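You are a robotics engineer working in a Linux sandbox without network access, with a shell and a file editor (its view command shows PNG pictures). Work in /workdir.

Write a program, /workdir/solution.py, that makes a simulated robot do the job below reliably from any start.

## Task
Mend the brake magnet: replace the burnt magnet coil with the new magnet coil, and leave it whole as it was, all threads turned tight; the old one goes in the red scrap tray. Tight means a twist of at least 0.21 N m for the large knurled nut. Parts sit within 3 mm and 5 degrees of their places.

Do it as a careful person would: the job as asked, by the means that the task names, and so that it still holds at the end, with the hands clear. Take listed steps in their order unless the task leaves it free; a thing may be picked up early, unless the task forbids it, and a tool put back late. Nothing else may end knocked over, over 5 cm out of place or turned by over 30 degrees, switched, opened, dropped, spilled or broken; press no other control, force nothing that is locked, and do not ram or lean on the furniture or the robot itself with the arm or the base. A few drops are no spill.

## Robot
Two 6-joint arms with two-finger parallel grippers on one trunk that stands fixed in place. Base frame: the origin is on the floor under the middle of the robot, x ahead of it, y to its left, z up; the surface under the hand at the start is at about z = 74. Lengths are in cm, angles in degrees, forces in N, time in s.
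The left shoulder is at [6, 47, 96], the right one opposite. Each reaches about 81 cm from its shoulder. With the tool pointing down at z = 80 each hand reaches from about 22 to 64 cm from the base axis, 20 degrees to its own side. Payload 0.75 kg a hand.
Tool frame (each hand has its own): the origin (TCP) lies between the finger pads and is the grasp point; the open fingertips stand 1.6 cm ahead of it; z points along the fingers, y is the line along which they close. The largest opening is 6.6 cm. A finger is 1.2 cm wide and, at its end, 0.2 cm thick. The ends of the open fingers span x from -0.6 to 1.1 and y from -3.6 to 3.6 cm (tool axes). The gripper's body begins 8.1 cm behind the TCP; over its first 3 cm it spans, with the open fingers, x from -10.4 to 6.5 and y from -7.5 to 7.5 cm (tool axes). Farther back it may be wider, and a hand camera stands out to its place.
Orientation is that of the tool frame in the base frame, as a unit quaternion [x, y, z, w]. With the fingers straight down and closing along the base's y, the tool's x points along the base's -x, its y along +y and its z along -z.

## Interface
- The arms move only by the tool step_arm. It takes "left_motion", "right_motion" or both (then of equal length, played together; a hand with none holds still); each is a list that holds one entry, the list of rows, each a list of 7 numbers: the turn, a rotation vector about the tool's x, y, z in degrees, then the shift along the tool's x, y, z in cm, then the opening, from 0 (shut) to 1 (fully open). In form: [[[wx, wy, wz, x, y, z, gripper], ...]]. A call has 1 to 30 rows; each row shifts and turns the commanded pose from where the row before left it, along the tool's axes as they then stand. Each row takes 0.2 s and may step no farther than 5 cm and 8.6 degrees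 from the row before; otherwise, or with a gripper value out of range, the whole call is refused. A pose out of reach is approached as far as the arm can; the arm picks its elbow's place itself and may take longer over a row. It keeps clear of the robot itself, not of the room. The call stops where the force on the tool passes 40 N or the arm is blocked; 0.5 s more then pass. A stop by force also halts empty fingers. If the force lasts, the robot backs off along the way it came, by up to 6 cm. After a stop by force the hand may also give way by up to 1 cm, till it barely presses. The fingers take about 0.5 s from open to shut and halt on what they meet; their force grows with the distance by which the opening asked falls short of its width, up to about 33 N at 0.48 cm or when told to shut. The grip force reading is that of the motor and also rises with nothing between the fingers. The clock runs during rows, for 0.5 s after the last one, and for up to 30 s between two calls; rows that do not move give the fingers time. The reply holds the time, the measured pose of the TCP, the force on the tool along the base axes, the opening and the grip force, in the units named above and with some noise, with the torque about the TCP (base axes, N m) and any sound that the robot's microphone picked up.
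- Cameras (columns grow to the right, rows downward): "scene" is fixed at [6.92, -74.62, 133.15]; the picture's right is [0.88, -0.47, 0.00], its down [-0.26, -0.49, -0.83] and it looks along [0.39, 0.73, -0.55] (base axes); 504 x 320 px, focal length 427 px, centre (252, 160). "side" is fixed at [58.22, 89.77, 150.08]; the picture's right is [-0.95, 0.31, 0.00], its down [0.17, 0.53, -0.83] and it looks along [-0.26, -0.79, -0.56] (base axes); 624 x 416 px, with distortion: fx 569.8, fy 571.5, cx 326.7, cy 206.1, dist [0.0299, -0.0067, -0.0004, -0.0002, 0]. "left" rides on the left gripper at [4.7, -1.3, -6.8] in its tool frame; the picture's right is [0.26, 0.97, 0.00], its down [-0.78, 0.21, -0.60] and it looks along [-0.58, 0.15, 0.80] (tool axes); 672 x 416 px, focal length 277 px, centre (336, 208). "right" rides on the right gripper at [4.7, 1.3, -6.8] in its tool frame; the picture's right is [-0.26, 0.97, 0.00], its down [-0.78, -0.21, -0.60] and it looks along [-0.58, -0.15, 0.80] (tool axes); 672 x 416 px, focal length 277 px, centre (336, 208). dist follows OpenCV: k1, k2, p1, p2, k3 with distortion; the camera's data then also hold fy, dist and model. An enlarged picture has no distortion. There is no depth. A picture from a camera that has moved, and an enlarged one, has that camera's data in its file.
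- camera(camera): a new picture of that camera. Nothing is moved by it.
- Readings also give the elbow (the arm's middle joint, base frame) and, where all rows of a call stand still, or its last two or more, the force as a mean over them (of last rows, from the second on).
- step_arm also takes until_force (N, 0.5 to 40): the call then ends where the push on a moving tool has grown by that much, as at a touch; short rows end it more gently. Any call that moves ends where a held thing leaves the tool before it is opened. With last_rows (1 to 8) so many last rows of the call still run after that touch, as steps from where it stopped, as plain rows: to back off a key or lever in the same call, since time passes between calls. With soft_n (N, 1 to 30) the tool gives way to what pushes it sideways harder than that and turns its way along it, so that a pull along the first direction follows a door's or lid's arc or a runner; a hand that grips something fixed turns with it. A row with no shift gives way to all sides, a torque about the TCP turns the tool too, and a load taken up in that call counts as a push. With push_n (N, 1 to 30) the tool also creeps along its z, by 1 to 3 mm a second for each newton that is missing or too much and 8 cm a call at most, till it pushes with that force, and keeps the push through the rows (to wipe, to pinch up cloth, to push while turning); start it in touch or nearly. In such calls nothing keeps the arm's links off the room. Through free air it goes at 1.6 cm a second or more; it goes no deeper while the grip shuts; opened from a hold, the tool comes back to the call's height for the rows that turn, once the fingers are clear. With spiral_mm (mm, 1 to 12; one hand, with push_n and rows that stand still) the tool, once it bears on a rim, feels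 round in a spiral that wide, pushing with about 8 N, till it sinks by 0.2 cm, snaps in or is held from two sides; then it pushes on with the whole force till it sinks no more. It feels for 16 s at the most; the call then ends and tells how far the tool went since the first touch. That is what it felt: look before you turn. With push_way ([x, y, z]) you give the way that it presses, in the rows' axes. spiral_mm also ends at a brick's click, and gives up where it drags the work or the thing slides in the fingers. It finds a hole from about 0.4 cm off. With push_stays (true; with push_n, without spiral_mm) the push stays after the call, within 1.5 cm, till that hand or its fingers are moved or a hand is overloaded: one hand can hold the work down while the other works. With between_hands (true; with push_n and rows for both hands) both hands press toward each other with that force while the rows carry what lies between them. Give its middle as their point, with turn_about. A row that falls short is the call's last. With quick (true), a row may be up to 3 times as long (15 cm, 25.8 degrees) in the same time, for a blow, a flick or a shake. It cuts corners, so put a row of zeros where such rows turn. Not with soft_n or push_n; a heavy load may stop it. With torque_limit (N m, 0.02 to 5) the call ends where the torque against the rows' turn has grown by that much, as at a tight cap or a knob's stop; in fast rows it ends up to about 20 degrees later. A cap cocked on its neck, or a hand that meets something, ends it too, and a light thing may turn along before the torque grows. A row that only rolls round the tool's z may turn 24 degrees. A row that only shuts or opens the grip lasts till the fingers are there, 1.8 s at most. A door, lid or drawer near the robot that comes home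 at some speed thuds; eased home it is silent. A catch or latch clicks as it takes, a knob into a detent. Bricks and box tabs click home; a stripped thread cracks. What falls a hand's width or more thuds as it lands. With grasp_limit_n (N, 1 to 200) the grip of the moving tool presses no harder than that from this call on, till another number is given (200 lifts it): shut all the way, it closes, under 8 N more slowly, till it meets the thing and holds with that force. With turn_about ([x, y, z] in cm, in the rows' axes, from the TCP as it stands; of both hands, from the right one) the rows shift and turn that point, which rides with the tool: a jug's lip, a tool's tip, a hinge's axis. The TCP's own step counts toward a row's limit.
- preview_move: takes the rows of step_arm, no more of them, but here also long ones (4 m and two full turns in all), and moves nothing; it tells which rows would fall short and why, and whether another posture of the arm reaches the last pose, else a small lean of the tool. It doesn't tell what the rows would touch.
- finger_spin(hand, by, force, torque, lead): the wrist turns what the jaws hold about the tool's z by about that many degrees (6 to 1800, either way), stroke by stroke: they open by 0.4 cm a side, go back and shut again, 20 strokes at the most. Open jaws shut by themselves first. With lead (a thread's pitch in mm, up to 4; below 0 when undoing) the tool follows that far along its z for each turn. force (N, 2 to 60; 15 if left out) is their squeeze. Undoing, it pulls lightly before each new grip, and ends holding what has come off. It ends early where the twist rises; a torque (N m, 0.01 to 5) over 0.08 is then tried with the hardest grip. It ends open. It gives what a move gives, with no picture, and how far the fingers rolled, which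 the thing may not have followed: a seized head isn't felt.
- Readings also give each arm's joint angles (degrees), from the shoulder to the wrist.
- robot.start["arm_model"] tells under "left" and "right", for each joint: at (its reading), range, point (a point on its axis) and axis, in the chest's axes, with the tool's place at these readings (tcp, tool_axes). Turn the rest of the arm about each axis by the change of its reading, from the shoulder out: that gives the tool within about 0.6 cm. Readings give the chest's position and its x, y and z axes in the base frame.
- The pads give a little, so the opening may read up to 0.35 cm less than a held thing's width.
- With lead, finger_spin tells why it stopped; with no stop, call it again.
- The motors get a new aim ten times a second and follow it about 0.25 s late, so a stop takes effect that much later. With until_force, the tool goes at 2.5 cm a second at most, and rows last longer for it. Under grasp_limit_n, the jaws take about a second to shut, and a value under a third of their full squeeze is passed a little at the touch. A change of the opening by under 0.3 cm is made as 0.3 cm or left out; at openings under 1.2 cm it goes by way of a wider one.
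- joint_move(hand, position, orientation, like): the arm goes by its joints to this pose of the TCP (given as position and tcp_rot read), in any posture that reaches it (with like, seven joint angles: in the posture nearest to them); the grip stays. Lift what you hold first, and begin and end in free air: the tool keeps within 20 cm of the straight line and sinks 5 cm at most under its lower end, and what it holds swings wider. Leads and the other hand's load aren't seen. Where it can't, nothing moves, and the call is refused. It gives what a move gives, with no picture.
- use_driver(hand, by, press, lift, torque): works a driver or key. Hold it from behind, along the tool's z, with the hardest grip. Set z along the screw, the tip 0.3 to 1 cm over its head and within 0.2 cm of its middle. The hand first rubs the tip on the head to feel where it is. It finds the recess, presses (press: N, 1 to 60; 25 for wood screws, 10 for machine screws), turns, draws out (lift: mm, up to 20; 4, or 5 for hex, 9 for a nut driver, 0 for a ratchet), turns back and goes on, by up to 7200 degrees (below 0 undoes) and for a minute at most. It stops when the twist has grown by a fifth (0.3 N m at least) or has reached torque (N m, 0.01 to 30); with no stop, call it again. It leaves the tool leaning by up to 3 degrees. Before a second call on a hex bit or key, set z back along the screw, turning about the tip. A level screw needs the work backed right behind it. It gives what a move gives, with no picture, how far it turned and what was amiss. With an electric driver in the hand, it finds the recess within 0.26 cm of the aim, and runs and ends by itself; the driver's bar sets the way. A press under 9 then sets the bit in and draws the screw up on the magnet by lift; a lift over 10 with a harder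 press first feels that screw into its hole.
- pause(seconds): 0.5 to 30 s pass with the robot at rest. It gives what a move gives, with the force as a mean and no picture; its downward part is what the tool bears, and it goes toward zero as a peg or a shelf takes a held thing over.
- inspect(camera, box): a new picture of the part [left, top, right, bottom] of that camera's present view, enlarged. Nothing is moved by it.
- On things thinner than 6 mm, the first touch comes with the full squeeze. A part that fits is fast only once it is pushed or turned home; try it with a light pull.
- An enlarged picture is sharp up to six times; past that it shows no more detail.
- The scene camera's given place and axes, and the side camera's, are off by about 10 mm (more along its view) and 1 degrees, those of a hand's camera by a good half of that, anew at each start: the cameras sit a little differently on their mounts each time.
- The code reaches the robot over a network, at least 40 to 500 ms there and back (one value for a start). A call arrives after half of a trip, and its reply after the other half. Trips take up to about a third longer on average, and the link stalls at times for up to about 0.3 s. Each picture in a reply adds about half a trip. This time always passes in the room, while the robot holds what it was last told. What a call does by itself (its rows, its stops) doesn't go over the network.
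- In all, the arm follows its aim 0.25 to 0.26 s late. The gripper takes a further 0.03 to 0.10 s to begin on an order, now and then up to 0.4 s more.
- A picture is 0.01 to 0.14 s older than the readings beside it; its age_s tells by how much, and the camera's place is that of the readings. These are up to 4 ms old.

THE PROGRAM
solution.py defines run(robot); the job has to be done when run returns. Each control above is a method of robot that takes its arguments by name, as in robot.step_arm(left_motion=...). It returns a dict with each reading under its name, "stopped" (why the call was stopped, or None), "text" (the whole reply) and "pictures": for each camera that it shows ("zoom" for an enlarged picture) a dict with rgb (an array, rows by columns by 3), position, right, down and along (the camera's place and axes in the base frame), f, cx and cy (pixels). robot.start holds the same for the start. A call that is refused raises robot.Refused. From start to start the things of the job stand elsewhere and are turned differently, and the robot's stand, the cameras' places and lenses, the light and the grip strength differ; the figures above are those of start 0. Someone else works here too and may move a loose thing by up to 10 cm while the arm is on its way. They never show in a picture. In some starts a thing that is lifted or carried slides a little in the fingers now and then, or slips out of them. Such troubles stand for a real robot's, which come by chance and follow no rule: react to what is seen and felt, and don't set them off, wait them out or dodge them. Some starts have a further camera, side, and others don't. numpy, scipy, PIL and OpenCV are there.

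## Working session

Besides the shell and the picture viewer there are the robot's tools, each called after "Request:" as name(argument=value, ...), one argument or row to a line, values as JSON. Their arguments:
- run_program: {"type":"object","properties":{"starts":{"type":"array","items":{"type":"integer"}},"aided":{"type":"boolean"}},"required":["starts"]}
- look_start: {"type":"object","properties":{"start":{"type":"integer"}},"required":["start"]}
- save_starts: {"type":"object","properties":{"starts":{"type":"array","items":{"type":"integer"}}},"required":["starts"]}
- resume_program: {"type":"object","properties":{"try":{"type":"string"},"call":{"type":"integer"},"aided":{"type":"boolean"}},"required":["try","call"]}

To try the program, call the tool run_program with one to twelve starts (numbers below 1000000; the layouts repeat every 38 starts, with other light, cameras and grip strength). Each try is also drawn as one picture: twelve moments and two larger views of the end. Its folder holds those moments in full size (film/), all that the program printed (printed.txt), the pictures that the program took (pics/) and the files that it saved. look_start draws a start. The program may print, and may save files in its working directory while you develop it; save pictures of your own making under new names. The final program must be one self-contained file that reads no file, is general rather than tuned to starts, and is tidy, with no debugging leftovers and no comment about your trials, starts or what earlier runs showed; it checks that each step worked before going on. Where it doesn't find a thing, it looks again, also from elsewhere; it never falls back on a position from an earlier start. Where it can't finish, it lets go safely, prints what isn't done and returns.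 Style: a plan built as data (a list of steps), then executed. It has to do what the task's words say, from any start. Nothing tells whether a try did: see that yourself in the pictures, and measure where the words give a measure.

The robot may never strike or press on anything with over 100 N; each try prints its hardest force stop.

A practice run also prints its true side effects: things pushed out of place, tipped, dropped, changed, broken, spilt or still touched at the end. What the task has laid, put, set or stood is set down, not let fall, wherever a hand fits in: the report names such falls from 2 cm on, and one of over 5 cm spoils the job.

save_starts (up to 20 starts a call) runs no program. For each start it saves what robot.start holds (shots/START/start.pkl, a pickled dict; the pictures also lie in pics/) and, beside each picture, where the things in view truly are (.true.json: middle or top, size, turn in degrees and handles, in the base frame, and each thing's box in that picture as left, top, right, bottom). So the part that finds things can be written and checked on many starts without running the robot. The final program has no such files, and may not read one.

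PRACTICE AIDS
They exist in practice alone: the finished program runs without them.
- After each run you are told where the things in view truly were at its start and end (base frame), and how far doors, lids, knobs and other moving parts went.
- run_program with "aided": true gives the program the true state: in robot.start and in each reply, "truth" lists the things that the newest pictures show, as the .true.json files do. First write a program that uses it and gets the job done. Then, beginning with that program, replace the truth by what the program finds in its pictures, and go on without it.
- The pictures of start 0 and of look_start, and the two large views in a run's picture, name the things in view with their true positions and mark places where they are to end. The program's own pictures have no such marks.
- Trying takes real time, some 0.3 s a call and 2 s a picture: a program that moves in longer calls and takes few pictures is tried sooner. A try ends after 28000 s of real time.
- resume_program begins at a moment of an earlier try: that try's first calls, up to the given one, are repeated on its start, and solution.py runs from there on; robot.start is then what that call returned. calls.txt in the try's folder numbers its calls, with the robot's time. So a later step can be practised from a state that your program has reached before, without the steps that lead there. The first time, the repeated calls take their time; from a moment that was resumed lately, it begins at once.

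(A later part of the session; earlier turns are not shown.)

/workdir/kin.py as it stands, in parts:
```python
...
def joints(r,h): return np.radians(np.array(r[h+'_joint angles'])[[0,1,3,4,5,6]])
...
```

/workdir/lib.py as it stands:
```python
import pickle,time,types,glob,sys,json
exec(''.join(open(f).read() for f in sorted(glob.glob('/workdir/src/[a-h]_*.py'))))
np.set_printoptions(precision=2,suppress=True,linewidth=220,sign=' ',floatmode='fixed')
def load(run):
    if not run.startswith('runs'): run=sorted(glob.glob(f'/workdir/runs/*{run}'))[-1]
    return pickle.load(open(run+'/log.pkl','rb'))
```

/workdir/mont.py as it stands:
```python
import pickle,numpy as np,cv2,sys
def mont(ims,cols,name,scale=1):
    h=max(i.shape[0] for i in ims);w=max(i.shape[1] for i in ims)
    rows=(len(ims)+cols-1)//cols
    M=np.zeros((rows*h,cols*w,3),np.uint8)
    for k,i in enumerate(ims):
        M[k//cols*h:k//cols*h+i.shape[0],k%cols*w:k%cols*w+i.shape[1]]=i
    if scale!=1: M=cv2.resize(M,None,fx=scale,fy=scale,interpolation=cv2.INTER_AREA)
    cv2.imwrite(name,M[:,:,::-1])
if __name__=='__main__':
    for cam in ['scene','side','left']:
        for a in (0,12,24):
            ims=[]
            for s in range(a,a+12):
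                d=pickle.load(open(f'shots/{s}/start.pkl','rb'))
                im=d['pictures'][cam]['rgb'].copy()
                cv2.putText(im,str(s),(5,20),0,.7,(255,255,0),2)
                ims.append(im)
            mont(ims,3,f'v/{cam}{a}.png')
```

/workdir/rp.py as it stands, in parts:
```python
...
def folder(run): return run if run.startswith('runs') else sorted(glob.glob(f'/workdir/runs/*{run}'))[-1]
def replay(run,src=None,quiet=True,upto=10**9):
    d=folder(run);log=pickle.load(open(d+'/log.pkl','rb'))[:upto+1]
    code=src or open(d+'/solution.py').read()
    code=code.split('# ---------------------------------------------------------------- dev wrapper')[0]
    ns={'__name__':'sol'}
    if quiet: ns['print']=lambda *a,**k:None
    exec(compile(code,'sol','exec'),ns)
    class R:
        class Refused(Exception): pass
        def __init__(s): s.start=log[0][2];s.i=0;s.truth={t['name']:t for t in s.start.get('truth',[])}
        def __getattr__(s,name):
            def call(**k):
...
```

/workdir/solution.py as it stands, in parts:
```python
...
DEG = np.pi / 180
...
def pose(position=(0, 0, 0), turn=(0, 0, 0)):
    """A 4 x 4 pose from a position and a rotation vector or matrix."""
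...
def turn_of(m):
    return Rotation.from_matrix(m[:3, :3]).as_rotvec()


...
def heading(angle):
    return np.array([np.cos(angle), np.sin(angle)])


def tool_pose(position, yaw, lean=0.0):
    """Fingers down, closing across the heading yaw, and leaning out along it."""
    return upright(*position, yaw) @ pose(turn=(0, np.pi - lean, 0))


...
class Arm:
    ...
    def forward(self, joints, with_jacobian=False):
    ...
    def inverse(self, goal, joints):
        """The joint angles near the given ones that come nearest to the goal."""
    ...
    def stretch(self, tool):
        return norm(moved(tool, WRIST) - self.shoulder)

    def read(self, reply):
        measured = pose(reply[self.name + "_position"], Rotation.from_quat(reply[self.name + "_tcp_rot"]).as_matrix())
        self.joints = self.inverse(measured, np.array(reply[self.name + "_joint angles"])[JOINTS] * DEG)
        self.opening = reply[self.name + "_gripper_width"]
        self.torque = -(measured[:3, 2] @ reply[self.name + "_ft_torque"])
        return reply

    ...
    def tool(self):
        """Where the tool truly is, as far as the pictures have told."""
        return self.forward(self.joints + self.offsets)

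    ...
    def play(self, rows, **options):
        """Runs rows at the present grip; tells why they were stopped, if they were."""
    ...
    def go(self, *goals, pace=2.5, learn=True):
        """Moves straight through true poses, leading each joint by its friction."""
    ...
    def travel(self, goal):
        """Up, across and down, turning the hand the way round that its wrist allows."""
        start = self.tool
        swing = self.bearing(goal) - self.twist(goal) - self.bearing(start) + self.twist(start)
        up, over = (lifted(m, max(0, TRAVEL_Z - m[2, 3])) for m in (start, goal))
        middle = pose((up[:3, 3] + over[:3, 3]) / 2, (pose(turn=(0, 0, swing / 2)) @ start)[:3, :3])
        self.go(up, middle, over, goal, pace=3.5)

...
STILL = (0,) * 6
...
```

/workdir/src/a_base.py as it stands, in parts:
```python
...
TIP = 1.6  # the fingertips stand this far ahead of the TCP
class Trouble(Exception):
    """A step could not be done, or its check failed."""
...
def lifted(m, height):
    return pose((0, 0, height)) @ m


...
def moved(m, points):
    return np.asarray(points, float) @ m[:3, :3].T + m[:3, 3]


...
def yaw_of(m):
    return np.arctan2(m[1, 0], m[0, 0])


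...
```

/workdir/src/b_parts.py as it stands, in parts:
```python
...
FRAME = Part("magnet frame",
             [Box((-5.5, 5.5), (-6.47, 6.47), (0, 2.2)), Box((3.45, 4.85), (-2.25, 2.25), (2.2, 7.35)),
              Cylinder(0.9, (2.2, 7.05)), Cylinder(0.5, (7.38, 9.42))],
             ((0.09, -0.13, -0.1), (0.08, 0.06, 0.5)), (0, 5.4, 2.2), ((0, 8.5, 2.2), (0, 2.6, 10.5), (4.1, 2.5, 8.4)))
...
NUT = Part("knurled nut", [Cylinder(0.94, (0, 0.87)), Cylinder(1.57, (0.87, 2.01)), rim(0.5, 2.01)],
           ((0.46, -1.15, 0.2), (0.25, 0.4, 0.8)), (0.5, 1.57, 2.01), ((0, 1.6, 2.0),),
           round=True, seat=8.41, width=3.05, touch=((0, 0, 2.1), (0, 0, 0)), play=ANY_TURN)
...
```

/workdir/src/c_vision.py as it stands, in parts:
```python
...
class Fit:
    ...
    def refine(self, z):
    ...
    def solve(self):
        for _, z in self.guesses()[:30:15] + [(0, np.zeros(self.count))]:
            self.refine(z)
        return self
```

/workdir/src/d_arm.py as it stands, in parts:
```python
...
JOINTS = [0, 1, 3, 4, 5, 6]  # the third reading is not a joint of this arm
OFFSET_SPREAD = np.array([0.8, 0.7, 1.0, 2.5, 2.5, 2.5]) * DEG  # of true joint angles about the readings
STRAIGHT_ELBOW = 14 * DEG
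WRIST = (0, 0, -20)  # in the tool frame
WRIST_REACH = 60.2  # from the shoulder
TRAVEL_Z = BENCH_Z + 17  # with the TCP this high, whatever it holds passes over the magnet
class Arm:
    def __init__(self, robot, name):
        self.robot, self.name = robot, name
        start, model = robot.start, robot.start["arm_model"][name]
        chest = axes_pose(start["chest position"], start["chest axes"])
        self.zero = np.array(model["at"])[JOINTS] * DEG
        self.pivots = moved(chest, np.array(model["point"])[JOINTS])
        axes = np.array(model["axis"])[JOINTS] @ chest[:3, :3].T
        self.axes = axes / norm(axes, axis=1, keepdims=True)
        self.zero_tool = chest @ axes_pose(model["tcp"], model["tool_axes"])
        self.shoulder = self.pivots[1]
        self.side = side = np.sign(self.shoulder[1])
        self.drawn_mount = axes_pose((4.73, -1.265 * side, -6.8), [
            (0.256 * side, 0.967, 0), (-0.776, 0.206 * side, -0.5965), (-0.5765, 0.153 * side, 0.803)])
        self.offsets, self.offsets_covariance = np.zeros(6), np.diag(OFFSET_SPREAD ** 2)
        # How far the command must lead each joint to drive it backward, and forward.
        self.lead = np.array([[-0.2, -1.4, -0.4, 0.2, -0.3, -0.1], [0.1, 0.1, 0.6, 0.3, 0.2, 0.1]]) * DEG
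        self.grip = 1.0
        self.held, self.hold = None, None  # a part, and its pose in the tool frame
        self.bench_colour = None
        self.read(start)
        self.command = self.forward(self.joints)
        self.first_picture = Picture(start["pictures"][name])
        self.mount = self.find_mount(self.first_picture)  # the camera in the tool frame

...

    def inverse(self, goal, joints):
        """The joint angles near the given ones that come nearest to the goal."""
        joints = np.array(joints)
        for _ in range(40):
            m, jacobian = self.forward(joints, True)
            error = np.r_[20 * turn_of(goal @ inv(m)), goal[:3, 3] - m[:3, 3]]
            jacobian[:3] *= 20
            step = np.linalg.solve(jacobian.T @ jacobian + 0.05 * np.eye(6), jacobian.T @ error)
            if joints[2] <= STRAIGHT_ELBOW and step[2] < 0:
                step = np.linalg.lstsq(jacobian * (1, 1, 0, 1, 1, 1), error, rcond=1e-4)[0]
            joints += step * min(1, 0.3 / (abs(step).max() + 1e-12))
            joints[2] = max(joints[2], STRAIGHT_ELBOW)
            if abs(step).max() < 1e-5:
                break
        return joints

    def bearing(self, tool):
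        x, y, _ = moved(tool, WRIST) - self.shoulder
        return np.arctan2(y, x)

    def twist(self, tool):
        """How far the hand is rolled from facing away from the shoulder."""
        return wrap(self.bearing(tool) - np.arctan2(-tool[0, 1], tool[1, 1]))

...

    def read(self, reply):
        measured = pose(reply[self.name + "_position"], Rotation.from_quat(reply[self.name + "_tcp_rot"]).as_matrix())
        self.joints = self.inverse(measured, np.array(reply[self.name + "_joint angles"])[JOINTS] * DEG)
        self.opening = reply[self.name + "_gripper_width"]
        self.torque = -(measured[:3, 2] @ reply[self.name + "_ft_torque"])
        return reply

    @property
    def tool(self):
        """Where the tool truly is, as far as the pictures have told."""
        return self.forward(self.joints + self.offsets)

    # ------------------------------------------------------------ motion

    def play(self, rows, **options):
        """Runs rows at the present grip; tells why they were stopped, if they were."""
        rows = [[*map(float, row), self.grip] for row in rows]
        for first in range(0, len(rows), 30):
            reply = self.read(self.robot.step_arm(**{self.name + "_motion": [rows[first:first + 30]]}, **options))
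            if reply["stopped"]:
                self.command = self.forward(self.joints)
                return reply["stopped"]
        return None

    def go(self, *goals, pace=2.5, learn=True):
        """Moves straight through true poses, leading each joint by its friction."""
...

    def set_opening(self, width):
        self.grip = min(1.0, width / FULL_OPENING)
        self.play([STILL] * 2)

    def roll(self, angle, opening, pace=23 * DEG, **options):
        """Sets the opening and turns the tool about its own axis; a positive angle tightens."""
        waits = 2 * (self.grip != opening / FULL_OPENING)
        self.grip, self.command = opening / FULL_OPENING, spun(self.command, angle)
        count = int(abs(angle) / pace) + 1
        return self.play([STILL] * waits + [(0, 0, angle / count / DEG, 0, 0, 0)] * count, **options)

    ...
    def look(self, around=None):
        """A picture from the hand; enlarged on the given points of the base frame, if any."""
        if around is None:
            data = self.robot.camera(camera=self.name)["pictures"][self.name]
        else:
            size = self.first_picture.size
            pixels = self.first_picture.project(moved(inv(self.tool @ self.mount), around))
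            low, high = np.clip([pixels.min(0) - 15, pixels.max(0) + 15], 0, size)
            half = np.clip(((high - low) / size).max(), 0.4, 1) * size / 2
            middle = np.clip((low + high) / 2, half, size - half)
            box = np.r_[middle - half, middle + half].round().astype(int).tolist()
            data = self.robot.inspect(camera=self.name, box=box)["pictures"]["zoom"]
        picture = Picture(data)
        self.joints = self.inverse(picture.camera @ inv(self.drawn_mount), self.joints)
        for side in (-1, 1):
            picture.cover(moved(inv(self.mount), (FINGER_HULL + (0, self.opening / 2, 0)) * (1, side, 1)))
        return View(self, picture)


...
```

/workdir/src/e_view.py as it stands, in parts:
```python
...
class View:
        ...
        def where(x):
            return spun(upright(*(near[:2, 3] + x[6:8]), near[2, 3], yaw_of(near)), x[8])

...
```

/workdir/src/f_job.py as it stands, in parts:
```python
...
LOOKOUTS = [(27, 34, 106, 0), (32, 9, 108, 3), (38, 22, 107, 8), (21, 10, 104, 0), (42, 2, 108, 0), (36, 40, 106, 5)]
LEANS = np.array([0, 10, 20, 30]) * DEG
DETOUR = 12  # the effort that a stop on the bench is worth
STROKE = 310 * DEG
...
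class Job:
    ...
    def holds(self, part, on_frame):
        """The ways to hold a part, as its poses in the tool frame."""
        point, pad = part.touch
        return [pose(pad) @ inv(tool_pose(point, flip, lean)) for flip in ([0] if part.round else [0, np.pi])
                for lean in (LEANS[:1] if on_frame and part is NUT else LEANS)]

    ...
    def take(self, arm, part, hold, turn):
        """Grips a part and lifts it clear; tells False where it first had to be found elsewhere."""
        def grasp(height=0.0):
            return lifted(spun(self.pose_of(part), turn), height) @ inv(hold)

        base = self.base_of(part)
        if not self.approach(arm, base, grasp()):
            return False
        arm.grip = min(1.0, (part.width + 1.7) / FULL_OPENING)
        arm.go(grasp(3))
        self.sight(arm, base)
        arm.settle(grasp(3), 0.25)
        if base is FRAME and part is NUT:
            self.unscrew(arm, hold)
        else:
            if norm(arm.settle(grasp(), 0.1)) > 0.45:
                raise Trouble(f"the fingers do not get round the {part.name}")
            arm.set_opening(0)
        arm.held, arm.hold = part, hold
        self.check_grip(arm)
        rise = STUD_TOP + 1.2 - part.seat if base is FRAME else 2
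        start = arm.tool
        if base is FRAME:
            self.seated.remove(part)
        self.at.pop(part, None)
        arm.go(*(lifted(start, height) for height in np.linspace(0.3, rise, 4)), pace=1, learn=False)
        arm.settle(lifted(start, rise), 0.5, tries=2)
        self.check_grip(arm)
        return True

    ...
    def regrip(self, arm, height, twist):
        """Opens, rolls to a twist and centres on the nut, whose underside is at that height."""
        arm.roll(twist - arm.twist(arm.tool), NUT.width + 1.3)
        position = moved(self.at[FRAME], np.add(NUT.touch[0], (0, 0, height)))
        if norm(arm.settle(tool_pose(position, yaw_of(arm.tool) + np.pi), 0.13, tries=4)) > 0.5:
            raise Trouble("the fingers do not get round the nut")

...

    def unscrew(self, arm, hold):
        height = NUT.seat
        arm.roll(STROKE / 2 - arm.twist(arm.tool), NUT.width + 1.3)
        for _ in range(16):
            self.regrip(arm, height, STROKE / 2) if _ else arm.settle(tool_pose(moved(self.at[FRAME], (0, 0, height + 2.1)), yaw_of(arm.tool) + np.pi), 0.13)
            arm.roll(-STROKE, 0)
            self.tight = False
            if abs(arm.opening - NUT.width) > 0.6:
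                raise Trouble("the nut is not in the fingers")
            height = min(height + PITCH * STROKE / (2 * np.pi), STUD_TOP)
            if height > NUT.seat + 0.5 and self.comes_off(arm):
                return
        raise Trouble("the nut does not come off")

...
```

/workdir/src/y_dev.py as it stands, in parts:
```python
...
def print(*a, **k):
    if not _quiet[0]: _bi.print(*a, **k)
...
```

```bash
cd /workdir; cat > jl.py <<'EOF'
# jl.py run hand lo hi : joints/commands per call
from rp import *
run,h,lo,hi=sys.argv[1],sys.argv[2],int(sys.argv[3]),int(sys.argv[4])
np.set_printoptions(precision=2,suppress=True,linewidth=220,sign=' ',floatmode='fixed')
src=open(folder(run)+'/solution.py').read().split('# ---------------------------------------------------------------- dev wrapper')[0]
src+=f'''
_play=Arm.play
def _p(a,rows,**k):
    c=a.command;r=_play(a,rows,**k);i=a.robot.i
    if a.name=='{h}' and {lo}<=i<={hi}:
        rep=LOG[i][2];_P(i,len(rows),'q',a.joints/DEG,'c-q',(a.inverse(c,a.joints)-a.joints)/DEG,'tool',a.tool[:3,3],'F',np.round(rep[a.name+'_force']).astype(int),a.opening,round(a.torque,2))
        if i=={lo}:_P('offsets',a.offsets/DEG,'lead',a.lead/DEG)
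    return r
Arm.play=_p
import builtins;_P=builtins.print
'''
replay(run,src,upto=hi+1)
EOF
python3 jl.py 012_start35 right 14 34; python3 jl.py 012_start3 left 80 87; python3 rp.py 012_start3 55 87
```

```text
14 2 q [46.95 63.35 18.58 -2.02 99.68 -7.57] c-q [-0.34  3.16 -2.66 -0.17 -0.96 -0.91] tool [46.36 -4.10 88.63] F [ 6  7  0] 4.81 -0.01
offsets [-0.32  0.42 -1.31  2.39  0.11  2.26] lead [[-0.20 -1.40 -0.40  0.20 -0.65 -0.10]
 [ 0.10  0.45  0.60  0.30  0.20  0.10]]
16 2 q [46.83 62.85 19.50 -2.37 98.28 -7.81] c-q [-0.31  3.92 -4.65 -0.13  0.01 -0.95] tool [46.72 -4.06 88.53] F [ 8  9  0] 4.81 -0.01
17 2 q [46.80 63.17 19.22 -2.29 99.18 -8.25] c-q [-0.08  3.95 -4.72 -0.26  0.18 -0.86] tool [46.53 -4.26 88.34] F [-2 -2 -3] 4.81 -0.01
18 2 q [ 46.80  63.41  17.31  -2.34 100.01  -8.31] c-q [-0.08  4.05 -3.16 -0.31 -1.02 -0.83] tool [46.68 -4.14 89.07] F [-6 -6  0] 4.81 -0.01
19 2 q [46.80 62.55 19.86 -2.51 98.16 -7.86] c-q [-0.08  5.27 -5.86 -0.21  0.48 -0.82] tool [46.77 -4.13 88.65] F [-1 -1  0] 4.81 0.02
20 2 q [46.84 62.69 21.08 -1.98 97.94 -8.23] c-q [-0.12  5.48 -7.08 -0.16  1.40 -0.91] tool [46.42 -4.18 87.88] F [ 4  5  0] 4.81 -0.03
21 2 q [46.81 62.23 22.90 -2.44 97.35 -8.32] c-q [-0.10  6.29 -8.90 -0.23  2.34 -0.88] tool [46.37 -4.49 87.41] F [ 6  8  1] 4.81 0.02
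22 10 q [ 46.80  62.80  21.34  -2.38  98.20 152.23] c-q [-0.08  5.19 -6.28 -0.26  0.88 -0.36] tool [46.42 -4.45 87.63] F [-6 -6 -2] 4.29 -0.02
23 3 q [ 46.78  61.66  29.40  -2.32  91.51 152.40] c-q [-0.06  5.51 -4.77 -0.33  0.26 -0.55] tool [46.38 -4.49 84.60] F [ 2  2  3] 4.29 -0.01
24 2 q [ 46.80  62.37  27.37  -2.38  92.48 152.21] c-q [ 0.13  5.15 -5.50 -0.33  0.34 -0.85] tool [46.54 -4.33 84.92] F [-8 -7  0] 4.29 -0.01
25 2 q [ 46.81  62.34  27.09  -2.44  91.77 152.48] c-q [-0.08  5.53 -5.56 -0.30  0.31 -0.62] tool [46.79 -4.08 85.10] F [-3 -3  1] 4.29 0.02
26 2 q [ 46.77  62.40  27.12  -2.20  91.74 151.95] c-q [-0.04  5.82 -5.94 -0.38  0.74 -0.57] tool [46.75 -4.06 85.02] F [-1  0  1] 4.29 -0.03
27 2 q [ 46.83  62.71  26.83  -2.40  91.90 152.92] c-q [ 0.11  5.86 -6.00 -0.33  0.72 -0.58] tool [46.74 -4.07 84.85] F [ 1  1  1] 4.29 0.0
28 2 q [ 46.80  62.70  27.05  -2.42  91.57 152.65] c-q [-0.07  6.22 -6.57 -0.17  1.08 -1.06] tool [46.80 -4.07 84.74] F [-5 -5  1] 4.29 -0.02
29 16 q [  46.90   62.70   26.93   -2.36   90.57 -157.19] c-q [-0.16  6.25 -6.52 -0.27  2.11 -1.23] tool [46.97 -3.70 84.80] F [-2 -2  0] 3.0 -0.04
30 16 q [ 46.94  63.40  26.36  -2.48  91.90 151.95] c-q [-0.21  5.52 -5.89 -0.11  0.75 -0.44] tool [46.69 -4.00 84.38] F [ 1  2  2] 4.37 -0.0
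31 2 q [ 46.72  63.49  26.21  -2.19  92.36 151.73] c-q [-0.20  5.82 -6.43 -0.25  0.84 -0.83] tool [46.70 -4.18 84.36] F [-10 -11  -1] 4.37 -0.03
32 2 q [ 46.89  63.53  26.12  -2.46  91.43 152.48] c-q [ 0.05  6.13 -6.69 -0.28  1.06 -0.90] tool [46.87 -3.88 84.36] F [ 2  2  2] 4.37 0.0
33 2 q [ 46.84  63.90  25.64  -2.37  92.10 151.93] c-q [-0.24  6.11 -6.55 -0.23  1.02 -0.96] tool [46.79 -4.00 84.23] F [-12 -11  -1] 4.37 -0.0
34 2 q [ 46.84  63.80  25.93  -2.37  91.92 151.94] c-q [-0.10  6.51 -7.19 -0.34  1.30 -1.04] tool [46.78 -4.01 84.19] F [-1 -1  1] 4.37 -0.01
80 3 q [ 66.54  56.41  44.97 -22.90  61.47  62.09] c-q [ 0.03 -0.38  1.41 -0.25 -1.20  0.64] tool [37.88 -9.75 84.04] F [-3  6  2] 6.61 0.0
offsets [ 0.92  1.63 -2.34 -3.20 -0.23 -2.29] lead [[-0.20 -1.40 -0.40 -0.11 -0.54 -0.10]
 [ 0.10  0.08  0.73  0.30  0.20  0.45]]
82 2 q [ 66.62  56.33  46.78 -22.54  60.57  61.71] c-q [ 0.22 -2.01  1.13 -0.04 -0.91  0.00] tool [37.52 -9.48 83.02] F [  7 -17  -4] 6.61 -0.02
83 2 q [ 66.69  55.93  47.26 -22.93  60.64  61.93] c-q [ 0.23 -1.96  0.94 -0.16 -0.44  0.47] tool [37.50 -9.37 83.21] F [  6 -14  -4] 6.61 0.01
84 3 q [ 66.80  57.77  48.49 -23.87  56.88  63.84] c-q [ 0.15  0.12  0.76 -0.15 -0.38  0.33] tool [37.45 -9.72 80.84] F [ 1 -1  2] 6.61 -0.01
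85 2 q [ 66.82  58.18  48.03 -24.00  57.64  63.88] c-q [-0.12 -0.03  0.21  0.10 -0.03 -0.24] tool [37.47 -9.56 80.62] F [-6 13  2] 6.61 -0.03
86 2 q [ 66.80  58.36  47.62 -23.86  57.98  63.68] c-q [-0.10 -0.22  0.62 -0.04 -0.37 -0.05] tool [37.49 -9.56 80.61] F [-4  7  2] 5.04 0.04
87 13 q [ 66.95  58.19  45.27 -22.24  61.94  61.52] c-q [-0.12 -6.87 -3.91  1.02  6.46 -3.66] tool [37.11 -9.41 81.72] F [ 1 -2  0] 4.9 0.03
[55, 57, 59, 71, 76, 79, 81]
```

View /workdir/v/a.png

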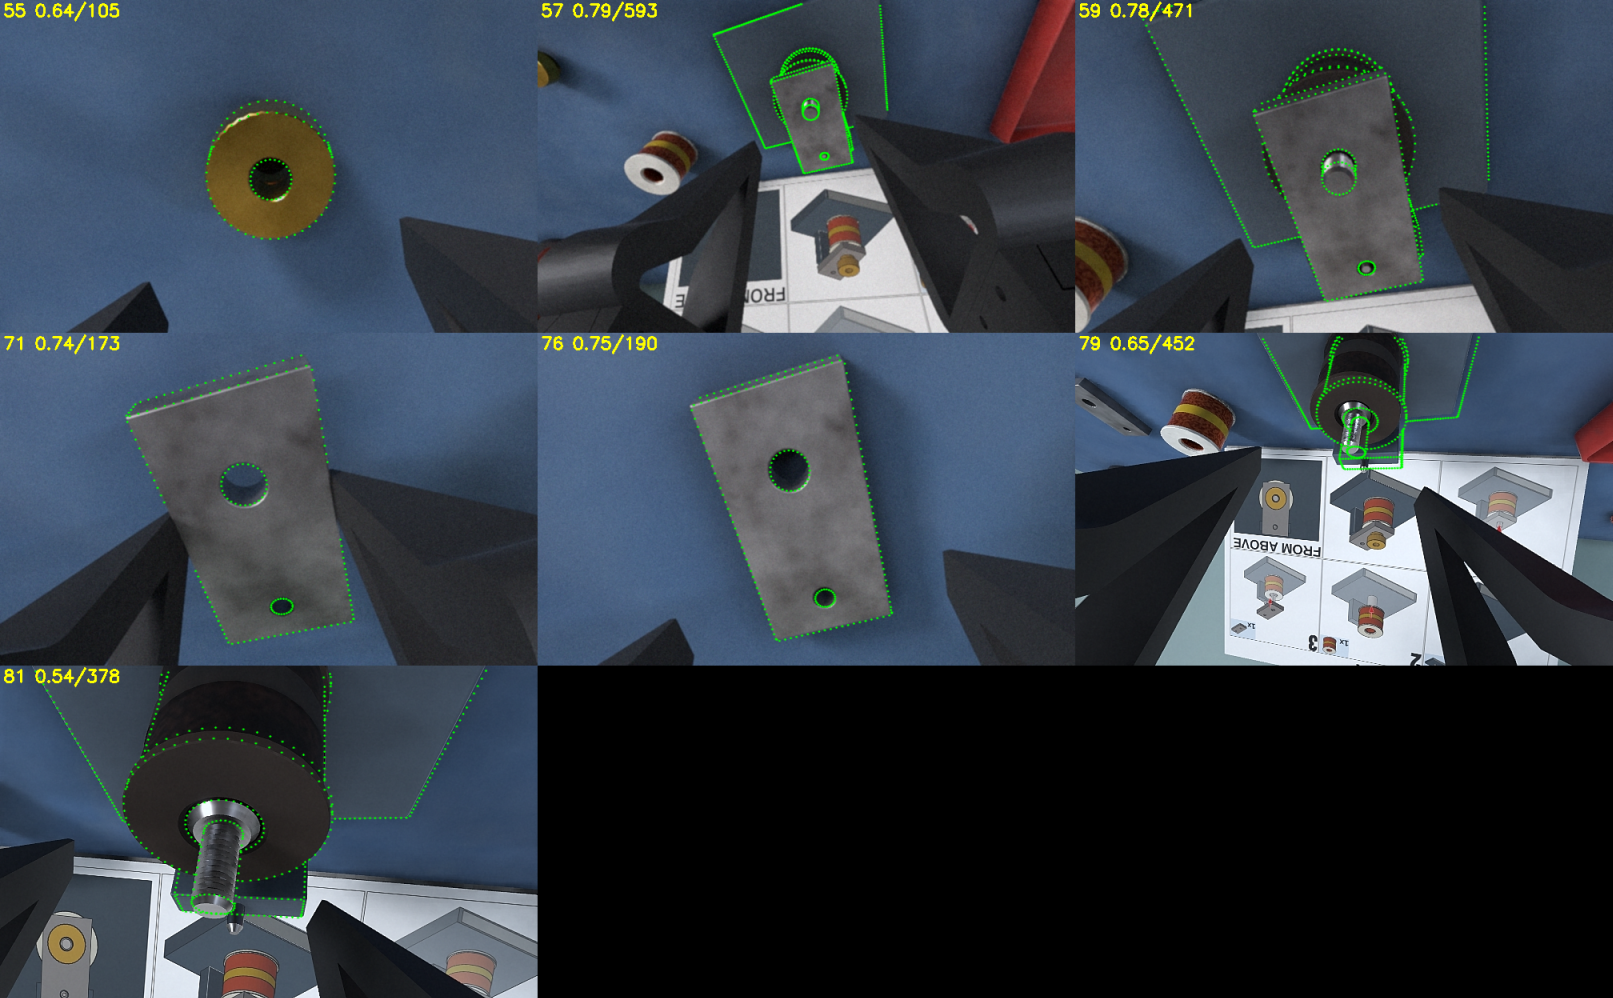

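```bash
cd /workdir && cat > t13.py <<'EOF'
from lib import *
class R: pass
for run,h in (('010_start3','right'),('009_start3','right'),('012_start3','right'),('012_start3','left')):
    log=load(run);r=R();r.start=log[0][2];a=Arm(r,h);cmd=a.command;X=[];Y=[]
    for n,k,rep in log[1:]:
        if n!='step_arm' or h+'_motion' not in k: continue
        for row in k[h+'_motion'][0]: cmd=cmd@pose(row[3:6],np.array(row[:3])*DEG)
        a.read(rep)
        if rep['stopped']: cmd=a.forward(a.joints);continue
        m,J=a.forward(a.joints,True);tau=J[:3].T@rep[h+'_ft_torque']+J[3:].T@rep[h+'_force']/100
        X.append(a.inverse(cmd,a.joints)-a.joints);Y.append(-tau)
    X=np.array(X);Y=np.array(Y);print(run,h,len(X))
    for j in range(6):
        p=np.polyfit(X[:,j],Y[:,j],1);print('  j',j,'kp',round(p[0],1),'off',round(p[1],2),'res',round(np.std(Y[:,j]-np.polyval(p,X[:,j])),3),'range deg',np.percentile(X[:,j],[5,95])/DEG)
EOF
python3 t13.py
cat > e5.py <<'EOF'
def run(robot):
    arms={h:Arm(robot,h) for h in ('left','right')};a=arms['right']
    arms['left'].travel(tool_pose((27,34,106),0))
    def at(d,z=88): return tool_pose((*(a.shoulder[:2]+d*heading(20*DEG)*0+d*heading(50*DEG)),z),50*DEG)
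    a.travel(at(52,94));a.go(at(56,92))
    def pv(goal,n):
        s=inv(a.command)@goal
        t=robot.preview_move(right_motion=[[[*(turn_of(s)/DEG/n).tolist(),*(s[:3,3]/n).tolist(),1.]]*n])['text'];return t
    for d in (57.5,58,58.2,58.4,58.6,59):
        g=at(d,92);print(d,round(a.stretch(g),2),a.inverse(g,a.joints)[2]/DEG);pv(g,1);pv(g,10)
    for d in (57,57.5,57.8,58,58.1,58.2,58.3,58.4,58.5,58,57,56):
        g=at(d,92);s=inv(a.command)@g;a.command=g;a.play([np.r_[turn_of(s)/DEG,s[:3,3]],STILL,STILL])
        print(d,round(a.stretch(g),2),round(a.stretch(a.tool),2),a.joints/DEG,(a.inverse(g,a.joints)-a.joints)/DEG)
    g=at(56,92);t=robot.joint_move(hand='right',position=g[:3,3].tolist(),orientation=Rotation.from_matrix(g[:3,:3]).as_quat().tolist());a.read(t);print(t['time'],(a.inverse(g,a.joints)-a.joints)/DEG)
EOF
cat > build.sh <<'EOF'
#!/bin/bash
cd /workdir
case "$1" in
 final) cat src/[a-h]_*.py > solution.py;;
 dev) cat src/[a-h]_*.py src/y_dev.py > solution.py;;
 *) cat src/[a-h]_*.py "$1" src/y_dev.py > solution.py;;
esac
python3 -m py_compile solution.py
EOF
./build.sh e5.py
```

```text
010_start3 right 202
  j 0 kp 44.6 off -0.03 res 0.229 range deg [-0.15  0.34]
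  j 1 kp 85.3 off 0.44 res 1.631 range deg [-1.89  0.28]
  j 2 kp 191.5 off -0.78 res 1.444 range deg [-0.31  0.76]
  j 3 kp -2.5 off 0.07 res 0.126 range deg [ 0.01  0.77]
  j 4 kp 45.8 off 0.22 res 1.075 range deg [-0.59  0.25]
  j 5 kp 4.3 off 0.01 res 0.043 range deg [-0.59  1.37]
009_start3 right 138
  j 0 kp 33.9 off -0.05 res 0.242 range deg [-0.21  0.35]
  j 1 kp 99.3 off 0.56 res 1.713 range deg [-2.05  0.40]
  j 2 kp 154.6 off -0.84 res 1.502 range deg [-0.46  0.90]
  j 3 kp 1.0 off -0.01 res 0.12 range deg [ 0.35  0.84]
  j 4 kp 42.1 off 0.36 res 1.198 range deg [-0.74  0.40]
  j 5 kp 2.8 off 0.01 res 0.037 range deg [-0.78  0.17]
012_start3 right 61
  j 0 kp 11.1 off -0.04 res 0.251 range deg [-0.25  0.25]
  j 1 kp 143.9 off 0.77 res 1.609 range deg [-1.96  0.51]
  j 2 kp 131.9 off -0.58 res 1.295 range deg [-0.44  0.83]
  j 3 kp 2.0 off -0.04 res 0.118 range deg [-0.34  0.67]
  j 4 kp 80.6 off 0.3 res 0.807 range deg [-0.80  0.54]
  j 5 kp 1.3 off -0.0 res 0.038 range deg [-0.89  0.51]
012_start3 left 10
  j 0 kp -98.2 off 0.15 res 0.54 range deg [-0.11  0.40]
  j 1 kp 10.4 off 0.24 res 0.7 range deg [-1.99  0.41]
  j 2 kp 108.1 off -0.96 res 1.617 range deg [-0.26  1.29]
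  j 3 kp -2.9 off -0.03 res 0.141 range deg [-0.35  0.04]
  j 4 kp -82.2 off -0.53 res 1.706 range deg [-1.07 -0.02]
  j 5 kp -1.4 off 0.0 res 0.027 range deg [-0.15  0.63]
```

Request:
run_program(
  starts=[35],
  aided=true,
)

```text
start 35: the program ran to its end; ended at 24 s after 28 calls; force stops 0; side effects: none; picture: runs/013_start35/film.png
truly, at the start (base frame, cm): brake magnet frame middle [47.1, -4.1, 78.7], turned -128.0 degrees; new magnet coil middle [53.6, -32.0, 76.5], turned -70.0 degrees; yoke plate middle [48.3, -5.1, 81.8], turned -128.0 degrees; large knurled nut middle [47.1, -4.1, 83.4], turned -128.0 degrees; burnt magnet coil middle [47.1, -4.1, 78.7], turned -128.0 degrees; scrap top [49.5, 17.0, 74.4], turned -90.0 degrees; red scrap tray middle [49.5, 17.0, 75.5], turned -90.0 degrees; leaflet middle [70.3, -20.3, 87.3], turned -94.0 degrees
truly, at the end (base frame, cm): brake magnet frame middle [47.1, -4.1, 78.7], turned -128.0 degrees; new magnet coil middle [53.6, -32.0, 76.5], turned -70.0 degrees; yoke plate middle [48.3, -5.1, 81.8], turned -128.0 degrees; large knurled nut middle [47.1, -4.1, 83.4], turned -128.0 degrees; burnt magnet coil middle [47.1, -4.1, 78.7], turned -128.0 degrees; scrap top [49.5, 17.0, 74.4], turned -90.0 degrees; red scrap tray middle [49.5, 17.0, 75.5], turned -90.0 degrees; leaflet middle [70.3, -20.3, 87.3], turned -94.0 degrees
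ow 1: the arm is stretched; short by 0.3 cm and 0.0 degrees; another posture of the arm reaches the last pose)']
   [11 preview_move t=None] None ['every row is in reach']
58.6 60.74 14.0
   [12 preview_move t=None] None ['right hand would fall short: row 1 (row 1: the arm is stretched; short by 0.4 cm and 0.0 degrees; no clear posture reaches the last pose from here; it does with the tool turned by [11.0, -10.0, 0.0] degrees about the base axes)']
   [13 preview_move t=None] None ['right hand would fall short: row 10 (row 10: the arm is stretched; short by 0.3 cm and 0.0 degrees; no clear posture reaches the last pose from here; it does with the tool turned by [11.0, -10.0, 0.0] degrees about the base axes)']
59 61.13 14.0
   [14 preview_move t=None] None ['right hand would fall short: row 1 (row 1: the arm is stretched; short by 0.9 cm and 0.0 degrees; no clear posture reaches the last pose from here; it does with the tool turned by [11.0, -10.0, 0.0] degrees about the base axes)']
   [15 preview_move t=None] None ['right hand would fall short: row 9 (row 9: the arm is stretched; short by 0.5 cm and 0.0 degrees; no clear posture reaches the last pose from here; it does with the tool turned by [11.0, -10.0, 0.0] degrees about the base axes)']
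57 59.2 59.21 [ 49.85  50.89  35.63   0.06  93.37   0.11] [ 0.15  0.1   0.12 -0.06 -0.07 -0.16]
57.5 59.68 59.76 [ 49.85  53.75  30.1    0.11  96.15   0.11] [ 0.15 -0.29  0.92 -0.1  -0.58 -0.17]
57.8 59.97 59.98 [ 49.86  55.13  27.35   0.06  97.42   0.12] [ 0.14  0.13  0.18 -0.06 -0.16 -0.17]
58 60.16 60.28 [ 49.86  57.53  22.74   0.11  99.73   0.14] [ 0.13 -0.82  1.97 -0.11 -1.1  -0.19]
58.1 60.26 60.36 [  49.85   58.32   21.14    0.11  100.54    0.12] [ 0.15 -0.77  1.93 -0.11 -1.11 -0.18]
58.2 60.36 60.44 [  49.86   59.47   19.04    0.11  101.49    0.13] [ 0.14 -0.94  2.1  -0.11 -1.11 -0.18]
58.3 60.45 60.45 [  49.86   59.58   18.83    0.11  101.59    0.14] [ 0.14  0.16 -0.09 -0.11 -0.02 -0.19]
58.4 60.55 60.52 [  49.86   60.77   16.44    0.11  102.79    0.13] [ 0.14  0.83 -1.39 -0.11  0.62 -0.19]
58.5 60.65 60.53 [  49.86   60.93   16.13    0.11  102.94    0.14] [ 0.14  1.2  -2.13 -0.11  0.86 -0.19]
58 60.16 60.07 [ 49.83  57.66  26.16   0.16  98.18   0.1 ] [ 0.17 -0.96 -1.44 -0.15  0.45 -0.15]
57 59.2 58.99 [49.85 51.44 37.58  0.01 92.41 -0.26] [ 0.15 -0.45 -1.83 -0.01  0.9   0.2 ]
56 58.24 58.1 [49.86 47.92 44.12  0.01 89.39 -0.25] [ 0.14 -0.89 -0.91 -0.01  0.41  0.19]
23.9 [ 0.12 -0.66 -1.19  0.04  0.57  0.17]
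```

```bash
cd /workdir && head -14 runs/013_start35/printed.txt | cut -c1-200; python3 - <<'EOF'
from lib import *
log=load('012_start35')
for i in (11,12,14,16):
    n,k,r=log[i]; print(i,n,r.get('time'),r.get('right_joint angles'))
    if n=='step_arm': print(np.array(k['right_motion'][0]))
print(log[12][2]['text'])
EOF
```

```text
57.5 59.68 31.01443809077862
   [4 preview_move t=None] None ['every row is in reach']
   [5 preview_move t=None] None ['every row is in reach']
58 60.16 24.71539585752498
   [6 preview_move t=None] None ['every row is in reach']
   [7 preview_move t=None] None ['every row is in reach']
58.2 60.36 21.137954553856705
   [8 preview_move t=None] None ['every row is in reach']
   [9 preview_move t=None] None ['every row is in reach']
58.4 60.55 15.050026349310146
   [10 preview_move t=None] None ['right hand would fall short: row 1 (row 1: the arm is stretched; short by 0.3 cm and 0.0 degrees; another posture of the arm reaches the last pose)']
   [11 preview_move t=None] None ['every row is in reach']
58.6 60.74 14.0
   [12 preview_move t=None] None ['right hand would fall short: row 1 (row 1: the arm is stretched; short by 0.4 cm and 0.0 degrees; no clear posture reaches the last pose from here; it does with the 
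11 camera None None
12 step_arm 48.1 [47.1, 62.1, 0.0, 14.9, -1.7, 102.7, -7.3]
[[-0.30 -0.50  0.06 -0.16  0.04 -0.77  1.00]
 [-0.07  0.50 -3.39 -1.69  0.35  2.76  1.00]
 [ 0.37 -0.28 -3.05 -1.40  0.11  2.35  1.00]
 [-0.13  0.65  0.16 -0.25 -0.10  2.20  1.00]
 [ 0.00  0.00  0.00  0.00  0.00  0.00  1.00]]
14 step_arm 49.9 [46.9, 63.3, 0.0, 18.8, -2.0, 99.6, -7.6]
[[ 0.15  0.61  0.16 -0.12 -0.49  2.00  0.72]
 [ 0.00  0.00  0.00  0.00  0.00  0.00  0.72]]
16 step_arm 51.7 [46.8, 63.2, 0.0, 18.7, -2.4, 98.7, -7.8]
[[ 0.48 -1.17 -0.11 -0.36 -0.26 -0.28  0.72]
 [ 0.00  0.00  0.00  0.00  0.00  0.00  0.72]]
time: 48.1
left_position: [26.87, 34.17, 106.02]
left_tcp_rot: [-0.002, 1.0, -0.009, 0.003]
left_force: [1.3, 0.2, -0.1]
left_ft_torque: [0.03, -0.05, 0.03]
left_gripper_width: 6.59
left_gripper_force: 0.1
left_joint angles: [31.0, -22.1, 0.0, 112.2, 0.7, 89.1, 31.1]
left_elbow: [1.0, 50.01, 126.02]
right_position: [46.4, -4.47, 91.61]
right_tcp_rot: [-0.453, 0.891, -0.012, 0.008]
right_force: [-3.1, -4.3, 0.2]
right_ft_torque: [0.2, -0.1, 0.04]
right_gripper_width: 6.59
right_gripper_force: 0.0
right_joint angles: [47.1, 62.1, 0.0, 14.9, -1.7, 102.7, -7.3]
right_elbow: [26.02, -25.61, 104.8]
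right hand out of reach, approached as far as the arm can: row 3 (row 3: the arm is stretched; short by 0.7 cm and 1.0 degrees)
right joints allow a turn about the tool's z of: [180.0, -160.0]
chest position: [0.01, 0.0, 96.01]
chest axes: [[1.0, 0.0, 0.0], [0.0, 1.0, 0.0], [0.0, 0.0, 1.0]]
```

```bash
cd /workdir && cat > t14.py <<'EOF'
from lib import *
class R: pass
E=[];P=[]
for run,h in (('009_start3','right'),('012_start3','right'),('012_start35','right')):
    log=load(run);r=R();r.start=log[0][2];a=Arm(r,h)
    for n,k,rep in log[1:]:
        if n=='step_arm':
            a.read(rep);q=np.array(rep[h+'_joint angles'])[JOINTS]*DEG
            if a.joints[2]>50*DEG: E.append((q-a.joints)/DEG)
E=np.array(E);print(E.mean(0),E.std(0),len(E));print(rep['right_position'],rep['right_tcp_rot'],rep['right_joint angles'])
EOF
python3 t14.py
```

```text
[ 0.01 -0.02  0.03 -0.01 -0.01 -0.00] [ 0.04  0.05  0.07  0.06  0.08  0.07] 216
[46.96, -4.56, 84.11] [0.794, 0.607, -0.011, 0.023] [46.8, 63.8, 0.0, 26.0, -2.4, 91.9, 151.9]
```

```bash
cd /workdir && python3 - <<'EOF'
s=open('src/d_arm.py').read()
s=s.replace("STRAIGHT_ELBOW = 14 * DEG\n","FINE_ELBOW, COARSE_ELBOW = 18 * DEG, 29 * DEG  # the straightest that the arm follows in short and in long rows\n")
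i=s.index('    def inverse(');j=s.index('    def bearing(')
s=s[:i]+'''    def shortfall(self, goal, joints, lever):
        """The way left to a goal and its Jacobian, a turn counting as a shift at the end of a lever."""
        m, jacobian = self.forward(joints, True)
        jacobian[:3] *= lever
        return np.r_[lever * turn_of(goal @ inv(m)), goal[:3, 3] - m[:3, 3]], jacobian

    def inverse(self, goal, elbow=FINE_ELBOW):
        """The readings at which the tool is truly at the goal; beyond reach it leans out to it."""
        joints = self.joints.copy()
        for _ in range(60):
            error, jacobian = self.shortfall(goal, joints + self.offsets, 6)
            step = np.linalg.solve(jacobian.T @ jacobian + 0.05 * np.eye(6), jacobian.T @ error)
            if joints[2] <= elbow and joints[2] + step[2] < elbow:
                step = np.linalg.lstsq(jacobian * (1, 1, 0, 1, 1, 1), error, rcond=1e-4)[0]
            joints += step * min(1, 0.3 / (abs(step).max() + 1e-12))
            joints[2] = max(joints[2], elbow)
            if abs(step).max() < 1e-5:
                break
        return joints

'''+s[j:]
i=s.index('    def read(');j=s.index('    @property')
s=s[:i]+'''    def refine(self, joints, measured):
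        """Takes rounded joint readings, bettered by the tool's pose as read with them."""
        error, jacobian = self.shortfall(measured, joints, 10)
        self.joints = joints + np.linalg.solve(jacobian.T @ jacobian + 10 * np.eye(6), jacobian.T @ error)

    def read(self, reply):
        measured = pose(reply[self.name + "_position"], Rotation.from_quat(reply[self.name + "_tcp_rot"]).as_matrix())
        self.refine(np.array(reply[self.name + "_joint angles"])[JOINTS] * DEG, measured)
        self.opening = reply[self.name + "_gripper_width"]
        self.torque = -measured[:3, 2] @ reply[self.name + "_ft_torque"]  # against tightening
        return reply

'''+s[j:]
s=s.replace("self.joints = self.inverse(picture.camera @ inv(self.drawn_mount), self.joints)","self.refine(self.joints, picture.camera @ inv(self.drawn_mount))")
s=s.replace('''                return reply["stopped"]
        return None
''','''                return reply["stopped"]
            self.adrift |= "out of reach" in reply["text"]
        return None
''')
s=s.replace("        self.command = self.forward(self.joints)\n        self.first_picture","        self.command, self.adrift = self.forward(self.joints), False  # a row out of reach shifts the command\n        self.first_picture")
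i=s.index('    def go(');j=s.index('    def set_opening(')
s=s[:i]+'''    def go(self, *goals, pace=2.5, learn=True, elbow=FINE_ELBOW):
        """Moves straight through true poses, leading each joint by its friction."""
        rows, wanted = [], self.joints
        for goal in goals:
            before, wanted = wanted, self.inverse(goal, elbow)
            way = np.sign(wanted - before) * (abs(wanted - before) > 0.03 * DEG)
            lead = np.where(way == 0, self.lead.mean(0), np.where(way > 0, self.lead[1], self.lead[0]))
            ordered = wanted + lead
            step, self.command = inv(self.command) @ self.forward(ordered), self.forward(ordered)
            turn, shift = turn_of(step), step[:3, 3]
            straightening = np.clip(min(before[2], 45 * DEG) - wanted[2], 0, None) * (wanted[2] < 35 * DEG)
            count = int(max(norm(shift) / pace, norm(turn) / (8 * DEG), straightening / (2.5 * DEG))) + 1
            rows += [np.r_[turn / DEG, moved(pose(turn=-turn * k / count), shift)] / count for k in range(count)]
        stopped = self.play(rows + [STILL])
        if stopped:
            raise Trouble(f"the {self.name} arm {stopped}")
        if learn and not self.adrift:
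            surplus = np.clip(ordered - self.joints - lead, -0.5 * DEG, 0.5 * DEG)
            self.lead += 0.7 * surplus * [way < 0, way > 0]

    def settle(self, goal, within, point=(0, 0, TIP), tries=6):
        """Corrects until the given point of the tool is as near its goal as it can get; returns the miss."""
        best = self.forward(self.inverse(goal) + self.offsets)
        for _ in range(tries):
            miss = moved(self.tool, point) - moved(best, point)
            askew = norm(turn_of(best @ inv(self.tool))) > 0.4 * DEG + within / 10
            if norm(miss[:2]) < within and abs(miss[2]) < 0.08 + within and not askew:
                break
            self.go(goal)
        return moved(self.tool, point) - moved(goal, point)

    def travel(self, goal):
        """Up, across and down, turning the hand the way round that its wrist allows."""
        start = self.tool
        swing = self.bearing(goal) - self.twist(goal) - self.bearing(start) + self.twist(start)
        up, over = (lifted(m, max(0, TRAVEL_Z - m[2, 3])) for m in (start, goal))
        middle = pose((up[:3, 3] + over[:3, 3]) / 2, (pose(turn=(0, 0, swing / 2)) @ start)[:3, :3])
        self.go(up, middle, over, goal, pace=3.5, elbow=COARSE_ELBOW)
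        if self.adrift:
            self.anchor()

    def anchor(self):
        """Sets the commanded pose outright."""
        goal = self.forward(self.joints + (0, -1 * DEG, 2 * DEG, 0, 0, 0))
        self.read(self.robot.joint_move(hand=self.name, position=goal[:3, 3].tolist(),
                                        orientation=Rotation.from_matrix(goal[:3, :3]).as_quat().tolist()))
        self.command, self.adrift = goal, False

'''+s[j:]
s=s.replace('''    def inverse(self, goal, elbow=FINE_ELBOW):''','''    def inverse(self, goal, joints, elbow=FINE_ELBOW):''').replace("        joints = self.joints.copy()\n","        joints = joints.copy()\n").replace("self.inverse(goal, elbow)","self.inverse(goal, wanted, elbow)").replace("self.inverse(goal) + self.offsets","self.inverse(goal, self.joints) + self.offsets")
s=s.replace("WRIST_REACH = 60.2","WRIST_REACH = 60.4")
open('src/d_arm.py','w').write(s)
s=open('src/f_job.py').read()
s=s.replace("LEANS = np.array([0, 10, 20, 30]) * DEG","LEANS = np.array([0, 7, 14, 22, 30]) * DEG  # a part drawn along the stud by a hand that leans much would bind")
s=s.replace("for lean in (LEANS[:1] if on_frame and part is NUT else LEANS)]","for lean in LEANS[:(1 if part is NUT else 3) if on_frame else None]]")
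s=s.replace('''        arm.roll(STROKE / 2 - arm.twist(arm.tool), NUT.width + 1.3)
        for _ in range(16):
            self.regrip(arm, height, STROKE / 2) if _ else arm.settle(tool_pose(moved(self.at[FRAME], (0, 0, height + 2.1)), yaw_of(arm.tool) + np.pi), 0.13)
''','''        for _ in range(16):
            self.regrip(arm, height, STROKE / 2)
''').replace("self.unscrew(arm, hold)","self.unscrew(arm)").replace("def unscrew(self, arm, hold)","def unscrew(self, arm)")
open('src/f_job.py','w').write(s)
s=open('jl.py').read()
s=s.replace("a.inverse(c,a.joints)","_ik(a,c)").replace("_play=Arm.play","""_play=Arm.play
def _ik(a,c):
    o=a.offsets;a.offsets=o*0;q=a.inverse(c,a.joints,12*DEG);a.offsets=o;return q""")
open('jl.py','w').write(s)
EOF
./build.sh dev
```

```text
(no output)
```

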